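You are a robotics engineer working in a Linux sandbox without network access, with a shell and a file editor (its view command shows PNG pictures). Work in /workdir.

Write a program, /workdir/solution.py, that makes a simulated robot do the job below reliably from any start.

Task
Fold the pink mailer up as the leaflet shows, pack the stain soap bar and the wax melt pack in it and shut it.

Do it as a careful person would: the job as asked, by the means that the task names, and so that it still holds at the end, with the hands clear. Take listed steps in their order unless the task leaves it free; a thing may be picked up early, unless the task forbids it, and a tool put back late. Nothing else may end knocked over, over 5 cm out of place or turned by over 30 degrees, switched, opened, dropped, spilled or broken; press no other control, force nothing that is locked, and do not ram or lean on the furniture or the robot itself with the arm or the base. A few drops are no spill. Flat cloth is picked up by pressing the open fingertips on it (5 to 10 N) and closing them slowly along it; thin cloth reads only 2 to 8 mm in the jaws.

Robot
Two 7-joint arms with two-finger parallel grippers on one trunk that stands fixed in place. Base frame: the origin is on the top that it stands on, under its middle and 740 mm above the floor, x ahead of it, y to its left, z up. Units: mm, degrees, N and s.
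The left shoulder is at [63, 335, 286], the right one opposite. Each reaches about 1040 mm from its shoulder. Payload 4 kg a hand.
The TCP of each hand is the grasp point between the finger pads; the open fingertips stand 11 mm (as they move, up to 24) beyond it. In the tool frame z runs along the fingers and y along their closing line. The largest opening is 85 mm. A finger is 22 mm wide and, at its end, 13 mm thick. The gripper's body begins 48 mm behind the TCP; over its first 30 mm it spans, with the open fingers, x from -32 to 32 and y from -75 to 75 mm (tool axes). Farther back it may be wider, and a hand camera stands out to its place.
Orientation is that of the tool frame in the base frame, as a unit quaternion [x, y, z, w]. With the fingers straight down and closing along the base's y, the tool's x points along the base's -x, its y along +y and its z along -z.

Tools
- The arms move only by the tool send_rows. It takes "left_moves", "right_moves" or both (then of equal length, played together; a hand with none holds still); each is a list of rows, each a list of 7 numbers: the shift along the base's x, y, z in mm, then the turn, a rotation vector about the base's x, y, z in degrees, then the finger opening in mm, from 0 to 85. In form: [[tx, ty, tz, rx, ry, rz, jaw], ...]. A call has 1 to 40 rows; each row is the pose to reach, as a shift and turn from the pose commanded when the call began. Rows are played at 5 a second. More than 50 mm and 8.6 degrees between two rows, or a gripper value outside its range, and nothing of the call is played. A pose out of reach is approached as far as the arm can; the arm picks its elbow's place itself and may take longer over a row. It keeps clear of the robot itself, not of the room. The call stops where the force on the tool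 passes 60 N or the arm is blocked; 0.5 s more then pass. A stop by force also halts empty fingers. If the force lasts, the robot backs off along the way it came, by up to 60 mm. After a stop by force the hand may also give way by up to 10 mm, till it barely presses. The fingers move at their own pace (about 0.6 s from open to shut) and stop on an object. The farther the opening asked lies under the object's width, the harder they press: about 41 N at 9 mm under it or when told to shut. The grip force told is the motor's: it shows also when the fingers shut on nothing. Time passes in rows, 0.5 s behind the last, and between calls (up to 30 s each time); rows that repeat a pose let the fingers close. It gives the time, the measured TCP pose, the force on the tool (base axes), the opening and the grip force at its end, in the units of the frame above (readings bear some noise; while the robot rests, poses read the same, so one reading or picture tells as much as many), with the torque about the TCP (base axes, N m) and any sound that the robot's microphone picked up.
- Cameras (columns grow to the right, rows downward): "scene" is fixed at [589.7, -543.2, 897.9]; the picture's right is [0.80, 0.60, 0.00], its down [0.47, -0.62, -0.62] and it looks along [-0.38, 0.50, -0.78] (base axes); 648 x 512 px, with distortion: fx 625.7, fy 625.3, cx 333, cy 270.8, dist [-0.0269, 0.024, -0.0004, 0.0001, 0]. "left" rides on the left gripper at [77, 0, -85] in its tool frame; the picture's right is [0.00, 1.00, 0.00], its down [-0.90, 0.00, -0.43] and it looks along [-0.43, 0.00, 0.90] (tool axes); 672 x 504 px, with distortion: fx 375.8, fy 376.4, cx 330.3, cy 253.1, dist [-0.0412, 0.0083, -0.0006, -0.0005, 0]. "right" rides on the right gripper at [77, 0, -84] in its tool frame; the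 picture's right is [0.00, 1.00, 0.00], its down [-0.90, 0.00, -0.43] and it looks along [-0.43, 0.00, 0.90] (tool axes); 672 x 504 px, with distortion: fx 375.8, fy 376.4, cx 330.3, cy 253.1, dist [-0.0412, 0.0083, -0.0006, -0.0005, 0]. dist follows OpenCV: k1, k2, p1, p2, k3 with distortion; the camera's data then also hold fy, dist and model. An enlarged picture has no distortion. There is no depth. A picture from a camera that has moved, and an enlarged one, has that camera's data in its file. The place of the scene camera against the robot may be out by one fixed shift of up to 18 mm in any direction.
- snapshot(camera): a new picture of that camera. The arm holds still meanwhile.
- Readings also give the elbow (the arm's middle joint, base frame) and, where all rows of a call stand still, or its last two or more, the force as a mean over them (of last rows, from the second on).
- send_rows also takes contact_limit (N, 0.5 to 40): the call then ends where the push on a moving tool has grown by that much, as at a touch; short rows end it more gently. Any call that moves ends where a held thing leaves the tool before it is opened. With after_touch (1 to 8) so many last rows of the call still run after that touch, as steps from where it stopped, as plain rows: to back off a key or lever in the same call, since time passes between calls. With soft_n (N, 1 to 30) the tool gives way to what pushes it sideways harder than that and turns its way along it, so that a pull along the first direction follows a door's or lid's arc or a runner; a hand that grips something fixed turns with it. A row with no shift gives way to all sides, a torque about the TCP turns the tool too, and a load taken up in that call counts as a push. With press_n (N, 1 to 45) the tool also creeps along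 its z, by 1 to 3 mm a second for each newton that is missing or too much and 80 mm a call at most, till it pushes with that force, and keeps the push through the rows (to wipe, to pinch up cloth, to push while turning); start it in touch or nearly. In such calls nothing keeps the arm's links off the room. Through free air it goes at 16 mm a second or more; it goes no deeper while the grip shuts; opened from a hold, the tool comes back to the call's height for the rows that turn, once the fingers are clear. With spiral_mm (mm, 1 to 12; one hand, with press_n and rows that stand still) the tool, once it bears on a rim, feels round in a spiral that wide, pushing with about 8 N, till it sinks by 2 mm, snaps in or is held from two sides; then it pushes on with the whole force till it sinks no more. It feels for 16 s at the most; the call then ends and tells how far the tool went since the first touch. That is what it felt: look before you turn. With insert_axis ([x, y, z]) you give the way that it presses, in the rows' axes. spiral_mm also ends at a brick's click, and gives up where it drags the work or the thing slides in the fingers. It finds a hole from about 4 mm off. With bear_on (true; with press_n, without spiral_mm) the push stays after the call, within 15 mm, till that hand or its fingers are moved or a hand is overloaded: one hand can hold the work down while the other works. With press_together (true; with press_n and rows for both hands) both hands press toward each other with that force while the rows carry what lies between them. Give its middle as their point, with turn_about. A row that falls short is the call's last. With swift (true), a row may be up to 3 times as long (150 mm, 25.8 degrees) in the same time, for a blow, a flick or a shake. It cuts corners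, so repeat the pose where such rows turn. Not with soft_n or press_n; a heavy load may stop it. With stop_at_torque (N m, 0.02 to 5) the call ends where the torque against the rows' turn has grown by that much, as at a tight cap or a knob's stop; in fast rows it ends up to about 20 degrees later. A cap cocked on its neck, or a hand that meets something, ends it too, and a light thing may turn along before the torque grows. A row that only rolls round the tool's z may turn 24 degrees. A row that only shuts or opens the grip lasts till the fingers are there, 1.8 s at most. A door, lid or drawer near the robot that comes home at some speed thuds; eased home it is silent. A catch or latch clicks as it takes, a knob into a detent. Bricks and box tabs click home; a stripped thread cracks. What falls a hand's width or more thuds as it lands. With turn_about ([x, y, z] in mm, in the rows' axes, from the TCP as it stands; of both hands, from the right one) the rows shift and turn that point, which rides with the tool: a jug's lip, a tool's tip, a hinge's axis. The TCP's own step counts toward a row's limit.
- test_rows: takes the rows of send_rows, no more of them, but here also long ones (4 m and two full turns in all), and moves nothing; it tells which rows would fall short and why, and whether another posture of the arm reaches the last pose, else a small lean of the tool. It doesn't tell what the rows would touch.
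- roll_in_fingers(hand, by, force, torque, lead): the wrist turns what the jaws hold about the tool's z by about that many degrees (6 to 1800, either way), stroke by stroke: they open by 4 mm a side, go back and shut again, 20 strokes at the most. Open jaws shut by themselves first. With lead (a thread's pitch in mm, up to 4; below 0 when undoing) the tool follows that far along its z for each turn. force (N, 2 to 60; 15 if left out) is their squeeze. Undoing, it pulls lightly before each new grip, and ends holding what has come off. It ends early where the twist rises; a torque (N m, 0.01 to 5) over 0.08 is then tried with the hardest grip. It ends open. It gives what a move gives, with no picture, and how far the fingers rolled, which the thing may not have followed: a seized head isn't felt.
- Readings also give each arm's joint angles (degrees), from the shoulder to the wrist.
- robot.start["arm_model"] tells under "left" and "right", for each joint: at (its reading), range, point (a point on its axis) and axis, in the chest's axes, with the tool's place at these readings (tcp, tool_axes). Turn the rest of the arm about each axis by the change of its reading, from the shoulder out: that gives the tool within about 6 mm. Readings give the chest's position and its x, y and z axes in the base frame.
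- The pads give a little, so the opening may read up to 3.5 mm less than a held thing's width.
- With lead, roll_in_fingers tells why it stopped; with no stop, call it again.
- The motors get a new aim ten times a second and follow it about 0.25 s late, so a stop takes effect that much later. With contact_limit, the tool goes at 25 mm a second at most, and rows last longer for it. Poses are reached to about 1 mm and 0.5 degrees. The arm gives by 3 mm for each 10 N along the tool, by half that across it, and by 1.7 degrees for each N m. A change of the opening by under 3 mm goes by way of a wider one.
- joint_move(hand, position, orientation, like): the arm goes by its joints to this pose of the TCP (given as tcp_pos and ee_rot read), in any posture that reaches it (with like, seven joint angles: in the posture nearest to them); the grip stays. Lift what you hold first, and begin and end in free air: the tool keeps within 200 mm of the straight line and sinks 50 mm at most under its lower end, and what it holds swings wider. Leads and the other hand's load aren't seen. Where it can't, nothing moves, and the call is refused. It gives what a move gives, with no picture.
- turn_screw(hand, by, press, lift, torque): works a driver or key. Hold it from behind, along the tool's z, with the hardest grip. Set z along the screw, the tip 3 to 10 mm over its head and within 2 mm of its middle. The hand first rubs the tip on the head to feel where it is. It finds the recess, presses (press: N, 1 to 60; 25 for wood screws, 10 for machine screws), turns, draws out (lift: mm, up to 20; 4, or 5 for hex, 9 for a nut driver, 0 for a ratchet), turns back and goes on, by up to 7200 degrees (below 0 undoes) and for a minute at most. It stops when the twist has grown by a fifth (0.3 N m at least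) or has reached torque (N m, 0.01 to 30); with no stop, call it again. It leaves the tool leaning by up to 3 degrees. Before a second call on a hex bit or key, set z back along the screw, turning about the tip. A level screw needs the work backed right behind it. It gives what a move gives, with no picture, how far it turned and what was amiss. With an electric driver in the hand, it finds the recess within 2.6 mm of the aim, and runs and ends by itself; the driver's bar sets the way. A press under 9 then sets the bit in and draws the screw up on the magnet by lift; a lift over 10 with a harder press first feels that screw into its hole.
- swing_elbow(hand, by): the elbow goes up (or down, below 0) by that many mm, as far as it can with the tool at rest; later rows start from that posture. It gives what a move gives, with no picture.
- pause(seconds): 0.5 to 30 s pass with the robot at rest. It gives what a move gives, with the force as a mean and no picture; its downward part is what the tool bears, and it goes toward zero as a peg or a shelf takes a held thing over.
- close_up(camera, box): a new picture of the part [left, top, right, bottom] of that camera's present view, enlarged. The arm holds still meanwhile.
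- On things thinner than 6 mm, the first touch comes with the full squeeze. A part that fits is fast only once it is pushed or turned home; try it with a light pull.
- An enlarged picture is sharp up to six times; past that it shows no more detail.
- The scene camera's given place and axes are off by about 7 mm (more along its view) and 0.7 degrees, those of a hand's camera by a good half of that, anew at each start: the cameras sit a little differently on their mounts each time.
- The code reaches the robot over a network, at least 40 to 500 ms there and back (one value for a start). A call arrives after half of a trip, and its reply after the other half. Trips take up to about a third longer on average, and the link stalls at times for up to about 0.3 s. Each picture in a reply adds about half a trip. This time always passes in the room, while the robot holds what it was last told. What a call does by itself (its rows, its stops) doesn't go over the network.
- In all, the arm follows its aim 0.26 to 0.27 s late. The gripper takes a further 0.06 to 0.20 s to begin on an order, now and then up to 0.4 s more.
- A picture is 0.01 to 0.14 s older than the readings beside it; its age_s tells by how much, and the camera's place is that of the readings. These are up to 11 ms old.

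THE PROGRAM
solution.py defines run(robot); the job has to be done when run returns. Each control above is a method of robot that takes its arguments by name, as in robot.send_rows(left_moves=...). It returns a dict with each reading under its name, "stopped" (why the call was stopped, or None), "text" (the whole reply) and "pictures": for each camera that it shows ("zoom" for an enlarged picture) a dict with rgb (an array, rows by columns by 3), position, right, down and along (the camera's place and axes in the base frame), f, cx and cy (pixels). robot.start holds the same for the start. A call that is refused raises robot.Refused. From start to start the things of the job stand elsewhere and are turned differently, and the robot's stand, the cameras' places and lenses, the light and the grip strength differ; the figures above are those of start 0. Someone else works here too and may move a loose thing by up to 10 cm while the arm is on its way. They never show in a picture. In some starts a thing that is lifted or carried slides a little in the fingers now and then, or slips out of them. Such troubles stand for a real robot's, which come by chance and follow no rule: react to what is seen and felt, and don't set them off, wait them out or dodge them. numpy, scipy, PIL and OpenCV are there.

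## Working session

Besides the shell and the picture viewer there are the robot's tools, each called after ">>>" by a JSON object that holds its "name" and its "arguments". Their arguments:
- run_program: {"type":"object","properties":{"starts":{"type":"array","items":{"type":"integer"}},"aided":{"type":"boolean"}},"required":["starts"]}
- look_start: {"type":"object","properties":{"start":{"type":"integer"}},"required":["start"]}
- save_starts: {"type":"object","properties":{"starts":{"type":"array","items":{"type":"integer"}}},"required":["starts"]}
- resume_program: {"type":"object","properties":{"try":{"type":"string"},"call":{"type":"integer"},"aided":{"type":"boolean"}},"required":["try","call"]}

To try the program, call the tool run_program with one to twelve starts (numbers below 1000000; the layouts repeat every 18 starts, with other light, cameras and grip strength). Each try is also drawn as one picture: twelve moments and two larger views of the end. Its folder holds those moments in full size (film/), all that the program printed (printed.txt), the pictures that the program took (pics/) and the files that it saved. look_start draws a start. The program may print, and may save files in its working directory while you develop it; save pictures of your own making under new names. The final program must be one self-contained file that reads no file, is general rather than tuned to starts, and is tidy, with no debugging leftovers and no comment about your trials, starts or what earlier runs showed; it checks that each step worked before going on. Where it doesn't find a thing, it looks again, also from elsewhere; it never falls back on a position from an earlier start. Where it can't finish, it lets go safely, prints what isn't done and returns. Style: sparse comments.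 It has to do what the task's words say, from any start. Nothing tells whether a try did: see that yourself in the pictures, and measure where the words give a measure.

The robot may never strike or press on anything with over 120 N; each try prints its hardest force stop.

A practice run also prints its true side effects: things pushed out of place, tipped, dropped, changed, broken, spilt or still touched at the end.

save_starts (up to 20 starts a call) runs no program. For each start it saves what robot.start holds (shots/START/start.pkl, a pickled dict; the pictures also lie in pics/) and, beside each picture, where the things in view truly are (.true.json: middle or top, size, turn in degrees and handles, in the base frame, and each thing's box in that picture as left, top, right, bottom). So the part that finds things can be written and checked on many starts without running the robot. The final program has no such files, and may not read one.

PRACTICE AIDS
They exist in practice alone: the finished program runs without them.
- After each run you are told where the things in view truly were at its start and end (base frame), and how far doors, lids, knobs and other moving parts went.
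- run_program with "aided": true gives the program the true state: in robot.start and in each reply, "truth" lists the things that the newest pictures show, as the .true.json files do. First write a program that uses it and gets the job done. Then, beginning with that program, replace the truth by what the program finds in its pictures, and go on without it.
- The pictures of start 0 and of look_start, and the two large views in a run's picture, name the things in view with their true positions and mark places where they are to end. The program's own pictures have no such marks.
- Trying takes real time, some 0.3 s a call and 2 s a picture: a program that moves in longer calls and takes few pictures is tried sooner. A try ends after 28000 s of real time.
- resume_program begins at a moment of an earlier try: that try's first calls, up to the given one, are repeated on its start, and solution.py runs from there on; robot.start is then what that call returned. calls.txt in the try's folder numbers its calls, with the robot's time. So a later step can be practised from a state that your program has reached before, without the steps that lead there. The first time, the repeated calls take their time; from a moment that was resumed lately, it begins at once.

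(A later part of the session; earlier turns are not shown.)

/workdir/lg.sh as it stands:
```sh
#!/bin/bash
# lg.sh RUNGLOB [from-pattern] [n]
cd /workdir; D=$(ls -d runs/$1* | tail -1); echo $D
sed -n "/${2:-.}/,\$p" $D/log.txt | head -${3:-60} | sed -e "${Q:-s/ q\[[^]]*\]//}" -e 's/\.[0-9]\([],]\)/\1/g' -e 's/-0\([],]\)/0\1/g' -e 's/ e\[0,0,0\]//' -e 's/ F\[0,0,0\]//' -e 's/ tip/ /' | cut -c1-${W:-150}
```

```bash
cd /workdir && ./lg.sh 065_start9 'side2' 36 | cut -c1-90; ./lg.sh 065_start10 'held2' 14 | cut -c1-90;  ./lg.sh 065_start9 '## pack' 32 | cut -c1-110
```

```text
runs/065_start9
###### side2 146
#147 t286 r [-129,27,29] e[-1,2,-2] w0.1 rt=90 ri=90
#148 t290 r [-54,43,31] e[-1,0,0] F[-1,-2,0] w0.1 lbe=172
#149 t292 r [-128,24,32] F[0,0,-1] w0.1 lbe=90
#150 t296 r [-53,-40,32] w0.1 lfe=170 F=85
#151 t298 r [-129,-18,32] e[-1,0,0] w0.1 lfe=89
#152 t300 r [-170,-13,90] e[-1,-1,0] w0.1 
#153 t301 l [97,-9,86] e[-1,0,0] w0.0 
#154 t303 l [42,10,16] e[1,0,-2] w0.0 
#155 t305 l [42,10,6] e[1,0,12] F[5,3,31] w0.0 
#156 t306 r [-190,-18,120] e[-1,0,0] w0.1 
  == held2 #159 B=87 F=85 lbe=90 lfe=89 rbe=90 ri=89 ro=90 rt=90 [304, -5] 90.0 tilt 0
#160 t311 r [-250,1,13] e[-2,0,-1] w0.1 
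#161 t313 r [-240,0,0] e[-7,0,3] F[-16,0,16] w0.1 
#162 t315 r [-213,0,47] e[-2,0,0] F[-3,0,2] w0.1 li=44 lt=12
#163 t317 r [-246,0,1] e[0,0,-1] w0.1 li=18 lt=0
#164 t320 r [-174,0,26] e[-1,0,0] F[-2,0,1] w0.1 li=92 lt=12
#165 t322 r [-227,-1,91] e[-1,0,0] w0.1 li=45 lt=1
#166 t326 r [-182,-1,12] F[0,0,-1] w70.5 
#167 t328 r [-168,0,6] F[1,-1,1] w2.9 li=82 lt=7
#168 t332 r [-99,0,75] e[-1,0,0] F[-1,-1,-1] w2.9 li=3 lt=-3 lo=90
#169 t333 r [-99,0,75] e[-1,0,0] F[-1,0,0] w10.6 li=14 lt=-0 lo=86
#170 t334 r [-99,0,65] F[0,-1,0] w10.6 
#171 t340 r [-99,0,64] e[-1,0,0] F[-1,0,0] w3.4 li=3 lo=89
#172 t344 r [-163,0,7] e[-2,0,0] F[-3,1,2] w4.9 li=31 lt=58 lo=4
#173 t347 r [-162,0,7] e[-4,0,1] F[-6,-1,5] w3.7 li=28 lt=90 lo=1
#174 t348 r [-164,0,7] e[-2,0,0] F[-4,-3,0] w3.2 li=23 lt=66
#175 t350 l [43,-2,22] e[2,0,0] F[1,0,0] w0.0 li=25 lt=65
#176 t351 l [95,0,83] e[1,1,0] F[0,0,-1] w0.0 
#177 t353 l [93,-1,70] e[0,0,11] F[2,4,32] w0.0 rt=93 ri=88
  == creased2 #180 F=85 lbe=90 lfe=89 li=26 lt=64 rfe=90 ri=88 ro=90 rt=93 [303, -4] 90.0 
#181 t358 r [-99,0,69] F[-1,-1,1] w3.2 li=-10 lt=12 lo=88
#182 t359 r [-99,0,69] e[-1,0,0] F[-1,0,0] w25.2 li=5 lt=30 lo=77
#183 t362 r [-213,-1,59] w55.1 li=15 lt=37 lo=40
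#184 t366 r [-78,-1,70] e[0,0,-1] F[-1,0,0] w55.4 lt=47 li=26 lo=88
#185 t369 r [-84,-1,12] e[0,-1,0] F[0,1,1] w32.8 li=64 lt=92
runs/065_start10
  == held2 #158 B=89 F=90 lbe=74 rbe=90 ri=87 ro=90 rt=92 [307, 1] 94.8 tilt 0
#159 t324 r [-247,0,14] w0.0 
#160 t326 r [-240,-1,0] e[-8,-1,3] F[-17,1,14] w0.0 
#161 t328 r [-216,-1,50] e[-5,-1,2] F[-11,0,10] w0.0 li=47 lt=7
#162 t330 r [-246,1,1] w0.0 li=19 lt=-0
#163 t334 r [-172,0,25] F[-3,0,0] w0.0 li=98 lt=12
#164 t336 r [-226,-1,90] e[0,-1,0] w0.0 li=48 lt=1
#165 t340 r [-182,1,12] w70.7 
#166 t342 r [-168,0,6] F[-3,-1,0] w2.9 li=83 lt=7
#167 t346 r [-153,-1,67] e[-38,2,-8] F[-2,0,-1] w2.9 li=-6 lt=79 lo=14 F=83 lfe=54 ri=96 r
    ['stopped in row 14 (left hand): the force on the tool passed its limit at 61 N (the r
FAILED the right hand was stopped (stopped in row 14 (left hand): the force on the tool pa
  == failed #170 B=89 F=83 lbe=74 lfe=54 li=-6 lo=13 lt=79 ri=96 ro=90 rt=83 [305, 16] 94.
runs/065_start9
###### pack 199
grasp stain soap bar left 56.66666666666667 30
#200 t386 l [250,-33,105] e[0,0,-1] w78.3 
#201 t388 l [361,120,53] e[0,0,-2] w78.3 
  == over #204 B=87 F=85 T=-56 lfe=90 li=93 lo=90 lt=87 rbe=90 ro=90 [306, -6] 90.8 tilt 0
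#205 t390 l [360,120,12] e[-1,0,-3] w78.3 
#206 t392 l [361,123,6] e[-1,0,-2] w50.1 
#207 t394 l [361,124,48] e[-1,0,0] F[-1,0,0] w50.1 
#208 t396 l [250,-31,99] F[1,0,0] w50.1 
#209 t399 l [28,5,29] e[-1,2,-1] F[0,1,-1] w50.1 
#210 t400 l [27,3,13] e[-1,0,0] w50.1 
#211 t401 l [23,3,15] e[-1,0,0] w58.1 
#212 t404 l [242,-30,99] e[-1,0,-1] w50.1 
#213 t406 l [183,-25,118] e[0,0,-1] w0.2 
  == packed #216 lbe=90 lfe=90 li=93 lo=90 lt=87 rbe=90 rfe=90 ri=88 ro=90 rt=92 [307, 0] 91.1 tilt 0
stain soap bar [26.  3. 13.] 1.0 0
grasp wax melt pack right 42.23332745969515 35
#217 t409 r [-250,-36,105] e[0,-2,-1] w78.2 
#218 t415 r [-213,246,51] e[0,0,-4] w78.2 
  == over #221 B=87 F=85 T=-56 lbe=90 lt=87 rfe=90 ri=88 ro=90 rt=92 [307, 0] 91.1 tilt 0
#222 t417 r [-214,246,13] e[0,0,-1] F[1,0,0] w78.2 
#223 t419 r [-216,242,7] e[0,0,-1] w49.8 
#224 t421 r [-216,240,45] e[0,0,-1] w0.0 
    ['stopped in row 2 (right hand): the held thing left the tool; the commanded pose is now the measured one'
FAILED the right hand was stopped (stopped in row 2 (right hand): the held thing left the tool; the commanded 
  == failed #227 B=87 F=85 T=-56 lbe=90 lt=87 rfe=90 ri=88 ro=90 rt=92 [307, 0] 91.1 tilt 0
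```

```bash
cd /workdir && grep -n " T=" runs/065_start9/log.txt | head -2 | cut -c1-150; grep -c " T=" runs/065_start{10,0}/log.txt; ./lg.sh 065_start10 'side2' 11 | cut -c1-90; ./lg.sh 065_start0 'creased1' 22 | cut -c1-110;  ./lg.sh 065_start9 'creased1' 19 | cut -c1-110; ./lg.sh 065_start9 '= p1' 26 | cut -c1-100
```

```text
45:#55 t109 l tip[21,-17,112] e[1.3,-1.6,2.2] F[2.4,-2.1,4.6] w0.0 q[33,28,-44,121,58,48,-28] T=-107 B=134
46:#56 t111 l tip[20,13,45] e[-0.3,1.7,0.3] F[-0.5,3.9,-0.8] w13.0 q[44,37,-38,127,72,44,-49] B=136 T=-93
runs/065_start10/log.txt:3
runs/065_start0/log.txt:3
runs/065_start10
###### side2 145
#146 t298 r [-128,24,32] w0.0 
#147 t302 r [-57,24,31] w0.0 lbe=153
#148 t304 r [-130,-4,32] w0.0 lfe=40 lbe=81
#149 t308 r [-58,-32,31] e[0,0,-1] w0.0 lfe=66
#150 t311 r [-132,-5,32] F[0,-1,-1] w0.0 lfe=50 lbe=74
#151 t312 r [-174,4,90] F[0,0,1] w0.0 
#152 t313 l [91,-15,96] e[-1,0,11] w0.0 
#153 t315 l [37,9,18] w0.0 
#154 t317 l [37,9,6] e[0,0,12] F[6,2,31] w0.0 
#155 t319 r [-195,2,120] w0.0 
runs/065_start0
  == creased1 #118 B=65 F=66 lbe=68 lfe=68 rbe=68 rfe=69 ri=21 rt=68 [300, 0] 89.2 tilt 0
#119 t216 r [-107,-36,92] e[0,0,-2] w0.6 ri=22 rt=67
#120 t221 r [-108,-37,84] F[0,0,-1] w85.0 
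#121 t222 r [-107,-1,77] w85.0 
#122 t223 r [-108,-3,65] e[-1,-1,1] F[0,0,6] w85.7 
#123 t254 r [-108,-3,55] e[-1,-1,1] F[0,0,6] w45.6 ri=24 rt=66 lw=-2 F=91 B=90
  == clamped #126 F=91 lbe=67 lfe=67 rbe=68 rfe=69 ri=24 rt=66 [300, 0] 88.9 tilt 0
#128 t259 l [98,-1,69] F[1,1,1] w2.9 ri=-8 rt=9 lfe=64 ro=89 lbe=64 rfe=89 rbe=89 L=-1
#129 t261 l [98,-1,70] F[1,0,0] w25.3 ri=6 rt=27 ro=78 rfe=86 rbe=87
#130 t264 l [211,-3,60] w55.2 ri=17 rt=35 ro=40 rfe=73 F=79 B=82 rbe=77
#131 t267 l [78,-3,71] F[1,0,0] w55.2 rt=44 ri=28 ro=88 rfe=89 rbe=89
#132 t270 l [83,-1,14] e[0,0,1] F[1,0,5] w34.0 ri=95 rt=59 rfe=92
#133 t273 l [95,-1,13] e[1,0,1] F[3,0,4] w8.9 ri=119 ro=90 rt=61 rfe=90 lfe=62 F=81
#134 t274 l [95,-1,13] F[-1,0,0] w26.1 ri=111 rt=59
#135 t275 l [77,-1,86] w26.3 ri=100 lfe=49 lbe=54 lo=11 lt=4 li=3
  == rolled1 #138 B=82 F=82 lbe=54 lfe=49 li=3 lo=11 lt=4 rfe=89 ri=100 ro=89 rt=58 [300, 16] 89.2 tilt 18
#139 t278 l [89,-10,79] e[0,1,-2] F[1,3,-2] w16.5 ri=120 rt=57 lfe=20 lo=0 lbe=42 lt=1 li=1 lw=-3
#140 t280 l [93,-10,57] e[0,1,0] F[0,3,0] w14.4 rt=61
#141 t282 r [-123,-15,105] e[-1,-1,1] F[0,-2,0] w44.9 lbe=24 lfe=42 lw=-11
#142 t285 r [-189,-28,120] w0.0 ri=118 lbe=50 lw=-1
  == seated1 #145 F=82 lbe=50 lfe=42 rbe=90 rfe=90 ri=118 ro=90 rt=61 [291, 14] 90.0 tilt 23
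###### side2 145
runs/065_start9
  == creased1 #120 B=66 F=66 lbe=68 lfe=69 rbe=68 rfe=68 ri=24 ro=3 rt=64 [299, -1] 89.2 tilt 0
#121 t238 r [-107,-35,96] e[0,0,1] w0.0 
#122 t241 r [-107,-36,84] e[0,0,-1] w85.1 ri=24 rt=64
#123 t242 r [-108,1,78] e[-1,0,0] w85.1 
#124 t244 r [-107,1,65] e[0,0,1] F[0,0,5] w85.1 
#125 t252 r [-106,-1,56] e[0,0,2] F[0,0,8] w44.4 lw=-2
  == clamped #128 lbe=68 lfe=70 rbe=68 rfe=68 ri=25 ro=3 rt=63 [299, -1] 89.2 tilt 0
#129 t257 l [98,0,69] e[-1,0,0] F[2,1,1] w2.5 ri=-6 rt=7 ro=90 rbe=90 rfe=90 L=-1
#130 t258 l [98,0,70] e[-1,0,0] F[1,0,-1] w25.1 ri=9 rt=24 ro=78
#131 t261 l [213,-1,60] w55.0 lfe=71 ri=19 rt=32 ro=40 F=90 B=89
#132 t265 l [79,-1,71] F[1,0,0] w55.0 rt=42 ri=32 ro=87
#133 t269 l [84,0,13] F[0,0,1] w33.4 ri=72 ro=89 rt=84
#134 t272 l [95,-1,13] e[-1,0,1] F[0,0,2] w9.2 ri=110 rt=70 lfe=68 F=88
#135 t273 l [97,0,13] w26.0 
#136 t274 l [97,0,85] w26.0 
  == rolled1 #139 lbe=68 lfe=68 rfe=90 ri=109 ro=90 rt=70 [298, -4] 89.2 tilt 0
#140 t276 l [95,-1,82] e[0,-1,0] w0.0 
   SOUND 141 heard: click, click
#141 t279 l [94,0,70] e[-1,0,11] F[1,4,29] w0.0 rt=88 ri=92
runs/065_start9
  == p1 #32 F=90 [370, 52] 90.0 tilt 1
#33 t66 r [-57,97,14] e[-2,2,0] w0.0 
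#34 t67 r [-56,96,6] e[-1,0,8] F[-4,2,21] w0.0 
#35 t68 r [-56,96,6] e[-1,0,8] F[-5,3,21] w0.0 
#36 t71 l [21,23,130] e[0,-1,7] F[2,0,16] w2.7 F=-0 B=91
#37 t73 r [-79,-9,34] e[1,1,-8] w0.0 
#38 t78 r [-198,-184,150] F[1,0,0] w0.0 
#39 t84 l [31,-59,10] F[0,0,3] w2.7 F=91 B=54
#40 t86 l [31,-59,12] e[0,0,2] F[1,0,5] w2.7 F=90
#41 t88 r [-191,-25,120] e[-1,0,0] w0.0 
  == work #44 B=55 F=90 [295, 0] 90.0 tilt 0
#45 t90 r [-184,-1,15] e[-1,0,0] w0.0 
#46 t92 r [-183,-1,3] e[-1,0,9] F[-1,1,28] w0.0 
#47 t93 r [-183,-1,3] e[-1,0,9] F[-2,2,37] w0.0 
#48 t95 l [32,-59,24] e[0,0,1] F[0,-1,0] w85.1 F=48
#49 t96 l [30,-60,94] e[-1,0,0] w85.1 F=43
#50 t100 l [189,-26,121] w0.0 
  == released #53  [295, 0] 90.0 tilt 0
#54 t105 l [66,214,212] F[1,0,1] w0.0 
#55 t109 l [21,-17,112] e[1,-1,2] F[2,-2,4] w0.0 T=-107 B=134
#56 t111 l [20,13,45] e[0,1,0] F[0,3,0] w13.0 B=136 T=-93
#57 t112 l [16,23,32] e[-2,0,7] F[0,1,17] w0.0 B=142 L=2 lbe=-10 rbe=-10
#58 t116 l [38,105,260] w0.0 lbe=-1 T=-56 B=75 rbe=-1
#59 t120 l [-20,-126,19] e[-1,0,0] w0.0 
#60 t124 l [-21,-28,34] e[0,-8,14] F[5,-10,24] w0.0 F=143 lfe=-10 rfe=-10
#61 t126 l [-20,-81,90] e[0,1,0] F[0,0,-1] w0.0 F=74 lfe=-0 rfe=-0
```

```bash
cd /workdir && ls && wc -l src/* && cat b.sh && cat src/a_core.py
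```

```text
__pycache__
b.sh
dev
last.sh
lg.sh
mk.sh
pics
rl.sh
runs
shots
solution.py
src
start0
  296 src/a_core.py
  240 src/d_fold.py
   82 src/w_dbg.py
  193 src/x_aided.py
  811 total
#!/bin/bash
cd /workdir; for f in "$@"; do cat src/${f}_*.py; echo; echo; done > solution.py; python3 -m py_compile solution.py
"""Folds the pink mailer, packs the soap bar and the wax melts in it and shuts it."""
import re
from itertools import product

import cv2
import numpy as np
from scipy import ndimage
from scipy.spatial import cKDTree
from scipy.spatial.transform import Rotation

HANDS = ("left", "right")
SIGN = {"left": 1, "right": -1}
SHOULDER = {h: np.array([62.0, 332.0 * SIGN[h], 286.0]) for h in HANDS}
UPPER_ARM, FOREARM, HAND = 420.8, 314.4, 309.5
NEAREST, FARTHEST = 245, 700
UP = np.array([0.0, 0.0, 1.0])


class Failed(Exception):
    pass


def require(condition, otherwise):
    if not condition:
        raise Failed(otherwise)


# ---------------------------------------------------------------- geometry
# A pose is (position, rotation, opening).

def wrap(a):
    return (a + 180.0) % 360.0 - 180.0


def cos(a):
    return np.cos(np.radians(a))


def sin(a):
    return np.sin(np.radians(a))


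def bearing(v):
    return np.degrees(np.arctan2(v[1], v[0]))


def turn(vector):
    return Rotation.from_rotvec(vector, degrees=True).as_matrix()


def turn_of(matrix):
    return Rotation.from_matrix(matrix).as_rotvec(degrees=True)


def rotz(a):
    return np.array([[cos(a), -sin(a), 0], [sin(a), cos(a), 0], [0, 0, 1]])


def tip_depth(jaw):
    """How far the fingertips stand beyond the TCP at this opening."""
    return 11 + 0.942 * (np.sqrt(57.15 ** 2 - (jaw / 2 - 5) ** 2) - 43.13)


def orient(heading, lean=(0, 0)):
    """A hand pointing down, its camera toward heading, its wrist leaning by lean (degrees along x and y)."""
    return turn([-lean[1], lean[0], 0]) @ rotz(heading) @ np.diag([1.0, -1.0, -1.0])


def heading_and_lean(R):
    up = -R[:, 2]
    lean = up[:2] * np.degrees(np.arccos(np.clip(up[2], -1, 1))) / max(np.hypot(*up[:2]), 1e-9)
    return -bearing(orient(0, lean).T @ R[:, 0]), lean


def tip(x, y, z, heading=-90, lean=(0, 0), jaw=0, shift=(0, 0)):
    """The pose that puts the middle between the fingertips, or the spot shift away from it, at this point."""
    spot = turn([-lean[1], lean[0], 0]) @ [*shift, -tip_depth(jaw)]
    return np.array([x, y, z]) - spot, orient(heading, lean), jaw


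def raised(pose, by):
    return pose[0] + by * UP, pose[1], pose[2]


def opened(pose, jaw):
    return pose[0], pose[1], jaw


def swung(pose, point, vector):
    R = turn(vector)
    return point + R @ (pose[0] - point), R @ pose[1], pose[2]


class Frame:
    """A place on the table. For the mailer u runs along its floor and v toward its lid."""

    def __init__(self, x, y, yaw):
        self.origin, self.yaw, self.axes = np.array([x, y, 0.0]), yaw, rotz(yaw)

    def world(self, points):
        return np.asarray(points, float) @ self.axes.T + self.origin

    def local(self, points):
        return (np.asarray(points, float) - self.origin) @ self.axes

    def place(self, pose, side=1):
        """A pose given in this frame, in the base frame; side -1 mirrors it from +u to -u."""
        mirror = np.diag([side, 1.0, 1.0])
        return self.world(mirror @ pose[0]), self.axes @ mirror @ pose[1] @ np.diag([1.0, side, 1.0]), pose[2]

    def seen_from(self, pose, side=1):
        mirror = np.diag([side, 1.0, 1.0])
        return mirror @ self.local(pose[0]), mirror @ self.axes.T @ pose[1] @ np.diag([1.0, side, 1.0]), pose[2]


def wrist(hand, pose):
    return pose[0] - HAND * pose[1][:, 2] - SHOULDER[hand]


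def posture(hand, pose):
    """The joint angles of this pose with the elbow straight up."""
    def corner(a, b, c):
        return np.degrees(np.arccos(np.clip((a * a + b * b - c * c) / (2 * a * b), -1, 1)))

    w, s = wrist(hand, pose), SIGN[hand]
    d = np.linalg.norm(w)
    q2, q4 = 90 - bearing([np.hypot(*w[:2]), w[2]]) - corner(UPPER_ARM, d, FOREARM), 180 - corner(UPPER_ARM, FOREARM, d)
    M = (rotz(bearing(w)) @ turn([0, q2 + q4, 0])).T @ pose[1]
    way = 1 if M[0, 2] >= 0 else -1
    q5, q6 = bearing(way * M[:, 2]), way * np.degrees(np.arccos(np.clip(M[2, 2], -1, 1)))
    q7 = bearing(-(rotz(q5) @ turn([0, q6, 0])).T @ M[:, 0])
    return np.array([-s * bearing(w), q2, 0, q4, s * q5, q6, s * q7])


def hand_balls(pose):
    """Centres and radii of balls that cover a hand."""
    p, R, jaw = pose
    depth = tip_depth(jaw)
    balls = np.array([(0, s * y, z, r) for s in (1, -1)
                      for y, z, r in ((jaw / 2 + 6, depth - 10, 12), (jaw / 2 + 12, depth - 40, 20), (52, -62, 26))]
                     + [(0, 0, -85, 48), (77, 0, -87, 28), (63, 25, -137, 28), (63, -25, -137, 28)]
                     + [(0, 0, z, 48) for z in (-140, -195, -250, -310)])
    return p + balls[:, :3] @ R.T, balls[:, 3]


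# ---------------------------------------------------------------- moving

class Arms:
    """Moves of the two hands through poses in the base frame."""

    def __init__(self, robot):
        self.robot, self.state = robot, robot.start
        self.aim = {h: opened(self.pose(h), float(round(self.pose(h)[2]))) for h in HANDS}
        self.heard = ""

    def call(self, name, **args):
        reply = getattr(self.robot, name)(**args)
        if "left_tcp_pos" in reply:
            self.state = reply
        self.heard += " ".join(re.findall(r"heard:.*", reply["text"]))
        return reply

    def pose(self, hand):
        R = Rotation.from_quat(self.state[hand + "_ee_rot"]).as_matrix()
        return np.array(self.state[hand + "_tcp_pos"], float), R, float(np.clip(self.state[hand + "_grip_width"], 0, 85))

    def force(self, hand):
        return np.array(self.state.get(hand + "_mean force", self.state[hand + "_wrist_force"]), float)

    def rows(self, paths, step, rest=0):
        rows = {}
        for hand, poses in paths.items():
            rows[hand], (p0, R0, _) = [], self.aim[hand]
            for p1, R1, jaw in poses:
                twist = turn_of(R1 @ R0.T)
                n = int(np.ceil(max(np.linalg.norm(p1 - p0) / step, np.linalg.norm(twist) / 8.4, 1) - 1e-6))
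                rows[hand] += [(p0 + (p1 - p0) * k / n, turn(twist * k / n) @ R0, jaw) for k in range(1, n + 1)]
                p0, R0 = p1, R1
        count = max(map(len, rows.values())) + rest
        return {h: r + r[-1:] * (count - len(r)) for h, r in rows.items()}

    def relative(self, hand, rows):
        p0, R0, _ = self.aim[hand]
        return [[*map(float, p - p0), *map(float, turn_of(R @ R0.T)), float(jaw)] for p, R, jaw in rows]

    def go(self, paths, step=25.0, rest=0, carrying=False, **options):
        """Plays the paths (hand: poses); gives why they were cut short, or None."""
        rows, restarts = self.rows(paths, step, rest), 0
        while any(rows.values()):
            reply = self.call("send_rows", **{h + "_moves": self.relative(h, r[:40]) for h, r in rows.items()}, **options)
            short = [float(x) for pair in re.findall(r"short by ([\d.]+) mm and ([\d.]+) deg", reply["text"]) for x in pair]
            trouble = reply["stopped"] or ("out of reach" if max(short, default=0) > 5 else None)
            for h, r in rows.items():
                unsure = trouble or "press_n" in options or h + " hand out of reach" in reply["text"]
                self.aim[h] = opened(self.pose(h), r[:40][-1][2]) if unsure else r[:40][-1]
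            row = re.search(r"stopped in row (\d+)", reply["text"])
            if not trouble:
                rows = self.rows({h: r[40:] for h, r in rows.items()}, step + 1)
            elif row and "left the tool" in reply["text"] and not carrying and restarts < 6:
                # Card that springs away from a finger is reported as a lost hold.
                rows, restarts = self.rows({h: r[int(row[1]) - 1:] for h, r in rows.items()}, step + 1), restarts + 1
            else:
                return trouble
        return None

    def route(self, hand, goal, height):
        """Up to this height, across with the wrist rolling the way its range allows, and down."""
        start = self.aim[hand]
        (a0, lean0), (a1, lean1) = heading_and_lean(start[1]), heading_and_lean(goal[1])
        q = self.state[hand + "_joint angles"]
        expected = bearing(wrist(hand, start)) - SIGN[hand] * (q[6] + q[4] * cos(q[5]))
        a0 = expected + wrap(a0 - expected)
        outward = bearing(wrist(hand, goal))
        a1 = outward + wrap(a1 - outward)
        top0, top1 = (p + max(0, height - p[2]) * UP for p in (start[0], goal[0]))
        n = int(np.ceil(max(np.linalg.norm(top1 - top0) / 45, (abs(a1 - a0) + np.linalg.norm(lean1 - lean0)) / 8.2, 1)))
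        path = [(top0, *start[1:])]
        for t in np.linspace(0, 1, n + 1)[1:]:
            p, R = top0 + (top1 - top0) * t, orient(a0 + (a1 - a0) * t, lean0 + (lean1 - lean0) * t)
            w = wrist(hand, (p, R))
            needed = np.sqrt(max(NEAREST ** 2 - w[2] ** 2, 0))
            path.append((p + w * [1, 1, 0] * max(needed / np.hypot(*w[:2]) - 1, 0), R, goal[2]))
        return path + [goal]

    def travel(self, goals, height, **options):
        for _ in range(2):
            trouble = self.go({h: self.route(h, goal, height) for h, goal in goals.items()}, step=46, **options)
            if trouble != "out of reach":
                break
        require(not trouble, f"a hand did not get to its place ({trouble})")

    def untwist(self, hand):
        """Brings an arm whose wrist has flipped or whose elbow has swung aside back to its usual posture."""
        q = self.state[hand + "_joint angles"]
        if abs(q[4]) > 100 or abs(q[2]) > 75:
            home = tip(340, 350 * SIGN[hand], 340, 0, jaw=self.aim[hand][2])
            self.go({hand: [raised(self.aim[hand], max(0, 300 - self.aim[hand][0][2]))]}, step=46)
            try:
                self.call("joint_move", hand=hand, position=home[0].tolist(), like=posture(hand, home).tolist(),
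                          orientation=Rotation.from_matrix(home[1]).as_quat().tolist())
            except self.robot.Refused:
                return
            self.aim[hand] = opened(self.pose(hand), home[2])


class Hand:
    """One hand at the mailer. Its poses are in the mailer's frame, with u counted toward the hand's own side."""

    def __init__(self, name, arms, mailer):
        self.name, self.side, self.arms, self.mailer = name, SIGN[name], arms, mailer
        self.other = None

    def world(self, pose):
        return self.mailer.frame.place(pose, self.side)

    @property
    def aim(self):
        return self.mailer.frame.seen_from(self.arms.aim[self.name], self.side)

    @property
    def pose(self):
        return self.mailer.frame.seen_from(self.arms.pose(self.name), self.side)

    @property
    def force(self):
        return self.arms.force(self.name) @ self.mailer.frame.axes * [self.side, 1, 1]

    def move(self, *poses, **options):
        trouble = self.arms.go({self.name: [self.world(p) for p in poses]}, **options)
        require(not trouble, f"the {self.name} hand was stopped ({trouble})")

    def travel(self, pose, height, **options):
        self.arms.travel({self.name: self.world(pose)}, height, **options)

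    def grip(self, jaw):
        self.move(opened(self.aim, jaw), rest=1)

    def pinches(self):
        return 1.5 < self.pose[2] < 7

    def bear(self, pose, force, height=100):
        """Comes down on the card at this pose and keeps pressing."""
        self.travel(raised(pose, 12), height)
        self.move(raised(pose, -force / 4), step=7)
        self.move(self.aim, rest=2, press_n=force, bear_on=True)

    def lean_on(self, pose, height=100):
        """Holds the card at this pose by the arm's own give."""
        self.travel(raised(pose, 12), height)
        self.move(pose, raised(pose, -12), step=4, rest=1)

    def lift(self, by=30):
        """Draws the hand back along its fingers and takes its aim from where it then rests."""
        p, R, jaw = self.aim
        self.move((p - by * R[:, 2], R, jaw), step=15, rest=1)
        self.arms.aim[self.name] = opened(self.arms.pose(self.name), jaw)
```

```bash
cd /workdir && cat src/d_fold.py
```

```text
# ---------------------------------------------------------------- folding

LID_HINGE = np.array([0, 60, 63.5])
FLAP_HINGE = LID_HINGE + 115 * UP
LOOKOUT = tip(190, -25, 120, -90, (8, -10))
STRIP_HOLD = tip(182, 0, 3, -90, (8, -6))
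FLOOR_HOLD = tip(45, -2, 3, -90, (12, -8))
BACK_HOLD = tip(55, 95, 3, 100, (12, 22))


def table_poses(rows):
    return [tip(u, v, z, heading, lean) for u, v, z, heading, *lean in rows]


def bend_up(hand, at, length, past, height):
    """Lifts a flat flap by its edge and bends it past upright. at(d, z) puts the finger's face d out from its crease."""
    hand.travel(raised(at(length + 9, 0), 14), height)
    hand.move(at(length + 9, -3), at(length - 7, -3), step=6, rest=2)
    outward = at(1, 0)[0] - at(0, 0)[0]
    give, push = (hand.pose[0] - hand.aim[0]) @ outward, abs(hand.force @ outward)
    require(push > 4 and give < 14, "the finger did not meet the edge of the card")
    length += np.clip(give - 7, -4, 4)
    overlap = np.clip(16 * give / push, 5, 13)
    arc = [(length - overlap * share, a) for a, share in ((3, 1), (12, 1), (22, 1), (32, 0.95), (44, 0.8), (56, 0.55))]
    hand.move(at(length - overlap, -5), *[at(r * cos(a), r * sin(a)) for r, a in arc], step=14)
    hand.move(at(length - 10, length), at(length + 6, length), at(length + 6, 2))
    stroke = ((length - 8, 2), (length - 14, 10), (38, 24), (28, 34), (18, 31), (4, 28), (-past, 26))
    hand.move(*[at(d, z) for d, z in stroke], step=10, rest=1)
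    hand.move(at(47, 40), at(47, 90))


def pinch_wall(hand, at, height):
    """Shuts the fingers on a half raised wall so that it comes upright. at(d, z, jaw) puts them d out from its crease."""
    hand.travel(at(14, 12, 70), height)
    hand.move(*[at(jaw / 5, 6 + jaw / 12, jaw) for jaw in (58, 46, 34, 22, 12, 6, 0)], rest=2)
    require(hand.pinches(), "a raised wall was not caught")


def front_edge(u, heading):
    return lambda d, z: tip(u, -59 - d, z, heading, shift=(0, 11))


def front_pinch(heading):
    return lambda d, z, jaw: tip(30, -59 - d, z + 4, heading, jaw=jaw)


def tilt_floor(hand):
    """Creases the back wall: the other hand pins it while the floor is swung up by the pinched front wall."""
    grip = hand.aim
    crease = np.array([0, -59, 1.5])

    def at(a):
        r = np.interp(a, [80, 93], [118, 113])
        pose = swung(grip, crease, [-np.interp(a, [95, 150], [0, 32]), 0, 0])
        return pose[0] + [0, 118 - r * cos(a), r * sin(a)], *pose[1:]

    hand.other.bear(BACK_HOLD, 22, 120)
    hand.move(*map(at, [*range(8, 81, 8), 87, 93]))
    hand.other.lift(40)
    hand.other.travel(tip(270, 70, 150, -120, (5, -8)), 60)
    hand.move(*map(at, [*range(100, 141, 5), 133, 126, 118, 110, 102, 94, 86, *range(78, 0, -8), 0]))


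def overbend_back(hand, angle):
    """Pushes the standing lid forward and the back wall far over, so that it rests upright."""
    def at(u, v, z, lean=0):
        return tip(u, v, z, 180, (0, lean))

    behind = at(65, 72 + 215 * cos(angle - 6), 215 * sin(angle - 6))
    hand.travel(raised(behind, 50), 270)
    hand.move(behind, at(55, 120, 195), at(40, 59, 200, 5), at(20, -15, 180, 18), at(20, -15, 110, 20))
    hand.move(at(20, 12, 45, 20), step=15)
    hand.move(at(20, 20, 24, 20), step=8, rest=1)
    hand.move(at(20, 12, 45, 20), at(20, -15, 110, 20), at(20, 0, 180, 18), at(20, 70, 200, 10), at(40, 100, 225), at(40, 100, 260))


def overbend_front(hand):
    at = front_edge(-20, -90)
    hand.travel(at(60, 20), 280)
    hand.move(at(48, 22), at(29, 38), at(3, 46), *[at(50 * cos(a), 3 + 50 * sin(a)) for a in (105, 120, 135, 150, 160)], step=12, rest=1)
    hand.move(*[at(50 * cos(a), 3 + 50 * sin(a)) for a in (135, 110, 85)], at(16, 90))


def fold_ears(hand):
    hand.travel(tip(200, -20, 90, 0, (30, -24)), 90)
    hand.move(*table_poses([(185, 60, 50, 0, 34, -24), (168, 90, 16, 0, 35, -24), (148, 86, 16, 0, 35, -24)]))
    hand.move(*table_poses([(148, 52, 15, -15, 30, -22), (130, 33, 15, -65, 27, -22), (109, 20, 15, -90, 24, -21),
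                            (89, 17, 14, -90, 10, -21), (76, 20, 13, -90, 2, -22)]), step=12, rest=1)
    hand.move(tip(66, -8, 14, -90, (2, -16)), step=7)
    hand.move(*table_poses([(66, -12, 85, -90, 2, -16), (150, -100, 85, -90, 10, -24), (142, -92, 14, -90, 12, -26)]))
    hand.move(*table_poses([(140, -60, 14, -90, 20, -24), (130, -36, 14, -90, 25, -17), (110, -20, 14, -95, 24, -10),
                            (90, -17, 13, -115, 14, -4), (75, -22, 13, -130, 5, 4)]), step=12, rest=1)
    hand.move(tip(68, 6, 14, -110, (4, -12)), step=7)
    hand.move(*table_poses([(68, -8, 85, -90, 4, -16), (150, -30, 90, -90, 10, -10)]))


def flatten_ears(hand):
    """Presses both ears against their walls, so that they rest square."""
    sweep = ((128, 25), (108, 25), (85, 22), (68, 26), (56, 35), (52, 44.5))
    hand.travel(tip(128, 25, 32, -90, (8, -24)), 100)
    for way, lean in ((1, -24), (-1, 0)):
        path = [tip(u, way * v, 32, -90, (8, lean)) for u, v in sweep]
        hand.move(*path, step=10, rest=1)
        hand.move(*path[-2::-1], step=16)
    hand.move(tip(170, -20, 90))


def clamp_walls(hand):
    """Presses on both ears and draws them together, which holds the front and the back wall upright."""
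    hand.move(raised(hand.aim, 70), tip(107, -35, 95, -90, (0, -10)))
    hand.travel(tip(107, -35, 85, 0, jaw=85), 85)
    hand.move(tip(107, 0, 78, 0, jaw=85))
    hand.move(tip(107, 0, 64, 0, jaw=85), step=5)
    hand.move(*[tip(107, 0, z, 0, jaw=jaw) for z, jaw in zip(np.linspace(63, 54, 8), range(80, 40, -5))], rest=1)


def side_arc(radius, rise, angles):
    return [tip(98 + radius * cos(a), 0, rise + radius * sin(a)) for a in angles]


def crease_side(hand):
    """Breaks the three creases of a side one by one; it ends pinched and lying outward."""
    bend_up(hand, lambda d, z: tip(168 + d, 0, z, 0, (0, -3), shift=(-11, 0)), 60, 6, 100)
    pinch_wall(hand, lambda d, z, jaw: tip(168 + d, 0, z, jaw=jaw), 80)
    hand.move(*side_arc(70, 6, (10, 20, 30, 45, 60, 75, 90)), step=10)
    hand.grip(10)
    hand.move(tip(98, 0, 65, jaw=10), step=5)
    hand.grip(0)
    hand.move(*side_arc(63.5, 2, (80, 70, 60, 45, 30, 20, 10, 4)), step=8)
    hand.move(tip(160, 0, 6, lean=(-14, 0)), tip(158, 0, 6, lean=(-28, 0)), step=3, rest=2)
    hand.move(tip(162, 0, 6, lean=(-14, 0)), tip(162, 0, 7), step=5)
    require(hand.pinches(), "a side slid out of the fingers")


def roll_side(hand):
    """Rolls a creased side over the ears between the open fingers and brings its inner wall home."""
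    def outer_finger(u, z, jaw, lean=0):
        return tip(u, 0, z, -90, (lean, -lean / 4), jaw, (jaw / 2, 0))

    hand.move(*side_arc(66, 3, (12, 20, 35, 50, 70, 90)), step=8)
    hand.move(tip(98, 0, 70, jaw=25), rest=1)
    hand.move(tip(104, 0, 100, jaw=35), tip(110, 0, 145, jaw=35), outer_finger(240, 120, 55, 20), outer_finger(235, 44, 55, 35))
    hand.move(*[outer_finger(u, z, 55, 35) for u, z in ((170, 42), (137, 42), (124, 49), (111, 54), (101, 55))], step=12)
    hand.move(*[outer_finger(100.5, *row) for row in ((55, 50, 20), (55, 48, 10), (52, 46), (42, 42), (30, 37), (20, 35), (13, 33))], step=6)
    hand.move(tip(88, 0, 12, jaw=24), tip(91, 0, 12, jaw=12), tip(93, 0, 12), step=2, rest=3)
    hand.move(tip(94, 0, 13, jaw=26), rest=1)
    hand.move(tip(94, 0, 85, jaw=26))


def wall_top(v, z=70):
    return tip(95, v, z, -90, (6, -25))


def seat_side(hand):
    hand.move(wall_top(0, 82), rest=1)
    hand.move(wall_top(0), wall_top(0, 58), step=4, rest=2)


def wing_grip(wing, jaw=0, back=0):
    pose = tip(122, 60, 141 + back, 0, (15, 0))
    return opened(swung(swung(pose, np.array([87.5, 60, 0]), [0, 0, -wing]), LID_HINGE, [4, 0, 0]), jaw)


def fold_wing(hand):
    hand.travel(wing_grip(0, 50, 35), 200)
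    hand.move(wing_grip(0, 50))
    hand.grip(0)
    require(hand.pinches(), "a wing of the lid was not caught")
    hand.move(*map(wing_grip, range(8, 105, 8)), rest=1)
    hand.move(*map(wing_grip, range(96, 63, -8)))
    hand.grip(24)
    hand.move(wing_grip(64, 24, 45))


def flap_grip(lid, flap, jaw=0, back=0):
    pose = tip(45, 60, 208 + back, 0, (15, 0))
    return opened(swung(swung(pose, FLAP_HINGE, [flap, 0, 0]), LID_HINGE, [lid, 0, 0]), jaw)


def fold_flap(hand):
    hand.travel(flap_grip(4, 0, 70, 45), 250)
    hand.move(flap_grip(4, 0, 70))
    hand.grip(0)
    require(hand.pinches(), "the tuck flap was not caught")
    hand.move(*[flap_grip(4 - 29 * t, 95 * t) for t in np.linspace(0, 1, 10)[1:]], rest=1)
    hand.move(*[flap_grip(-25 + 52 * t, 95 - 48 * t) for t in np.linspace(0, 1, 7)[1:]], rest=1)
    hand.grip(30)
    hand.move(flap_grip(22, 44, 30, 45))
    hand.travel(tip(220, 0, 200, -125, (30, -8)), 200)


def corner_hold(lid, u, along, back=0):
    """Open fingers across the crease between lid and wing."""
    return swung(tip(u, 56 + back, 63.5 + along, -125, (40, 0), 50), LID_HINGE, [lid, 0, 0])


def ridge_hold(lid, flap, back=0):
    """Open fingers across the crease between lid and tuck flap."""
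    half, reach = 90 - flap / 2, 42 - (flap - 56) * 0.177
    jaw, depth = 2 * (reach * sin(half) + 1.5 * cos(half)), reach * cos(half) - 1.5 * sin(half) + 1
    pose = tip(12 + back * 0.4, 60, 179.5 - depth + back, 0, (22, 0), jaw)
    return swung(swung(pose, FLAP_HINGE, [-half, 0, 0]), LID_HINGE, [lid, 0, 0])


def together(hands, poses, **options):
    trouble = hands[0].arms.go({hand.name: [hand.world(p) for p in poses] for hand in hands}, **options)
    require(not trouble, f"the hands were stopped ({trouble})")


def tuck_wings(hands):
    """Both hands press the wings in and tip the lid till the wings are between the side walls."""
    hands[0].arms.travel({hand.name: hand.world(corner_hold(12, 170, 90, 15)) for hand in hands}, 140)
    together(hands, [corner_hold(12, 115, 86, 16)])
    together(hands, [corner_hold(11, 92, 86, 8), corner_hold(11, 72, 85, 2)]
             + [corner_hold(lid, 71, 87 - lid / 10) for lid in (16, 22, 28, 34, 39, 44, 49, 54)] + [corner_hold(54, 86, 80)], step=8)


def tuck_flap(hand):
    """This hand curls the flap in behind the front wall; the other backs the box up and then presses the lid down."""
    def on_lid(v, z):
        return tip(58, v, z, 90, (10, 5))

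    def behind(u, v, z):
        return tip(u, v, z, 90, (0, 8), 85)

    other = hand.other
    hand.move(corner_hold(54, 100, 82, 22), corner_hold(54, 140, 86, 50))
    hand.travel(ridge_hold(50, 56, 35), 200)
    hand.move(ridge_hold(50, 56), step=8)
    other.move(corner_hold(54, 100, 82, 22), corner_hold(54, 160, 86, 60))
    other.travel(tip(200, 0, 170, 110, jaw=85), 170)
    other.move(tip(110, 85, 130, 100, (0, 5), 85), behind(40, 85, 110), behind(22, 85, 46), behind(20, 73, 44))
    for angles in ((62, 70, 78, 86), (94, 102, 110, 118)):
        hand.move(*[ridge_hold(50, flap) for flap in angles], rest=2)
    hand.move(*[ridge_hold(lid, 118) for lid in (52, 55, 58, 61, 64, 66)], rest=1)
    other.move(behind(22, 80, 105), on_lid(50, 112), on_lid(10, 112), rest=1)
    other.move(on_lid(10, 90), step=6)
    hand.move(opened(ridge_hold(66, 118, 10), 45), opened(ridge_hold(66, 118, 70), 45), tip(200, -60, 150, 0, (10, -10)))
    other.move(on_lid(6, 75), on_lid(5, 60), step=4, rest=2)
    other.lift(60)
```

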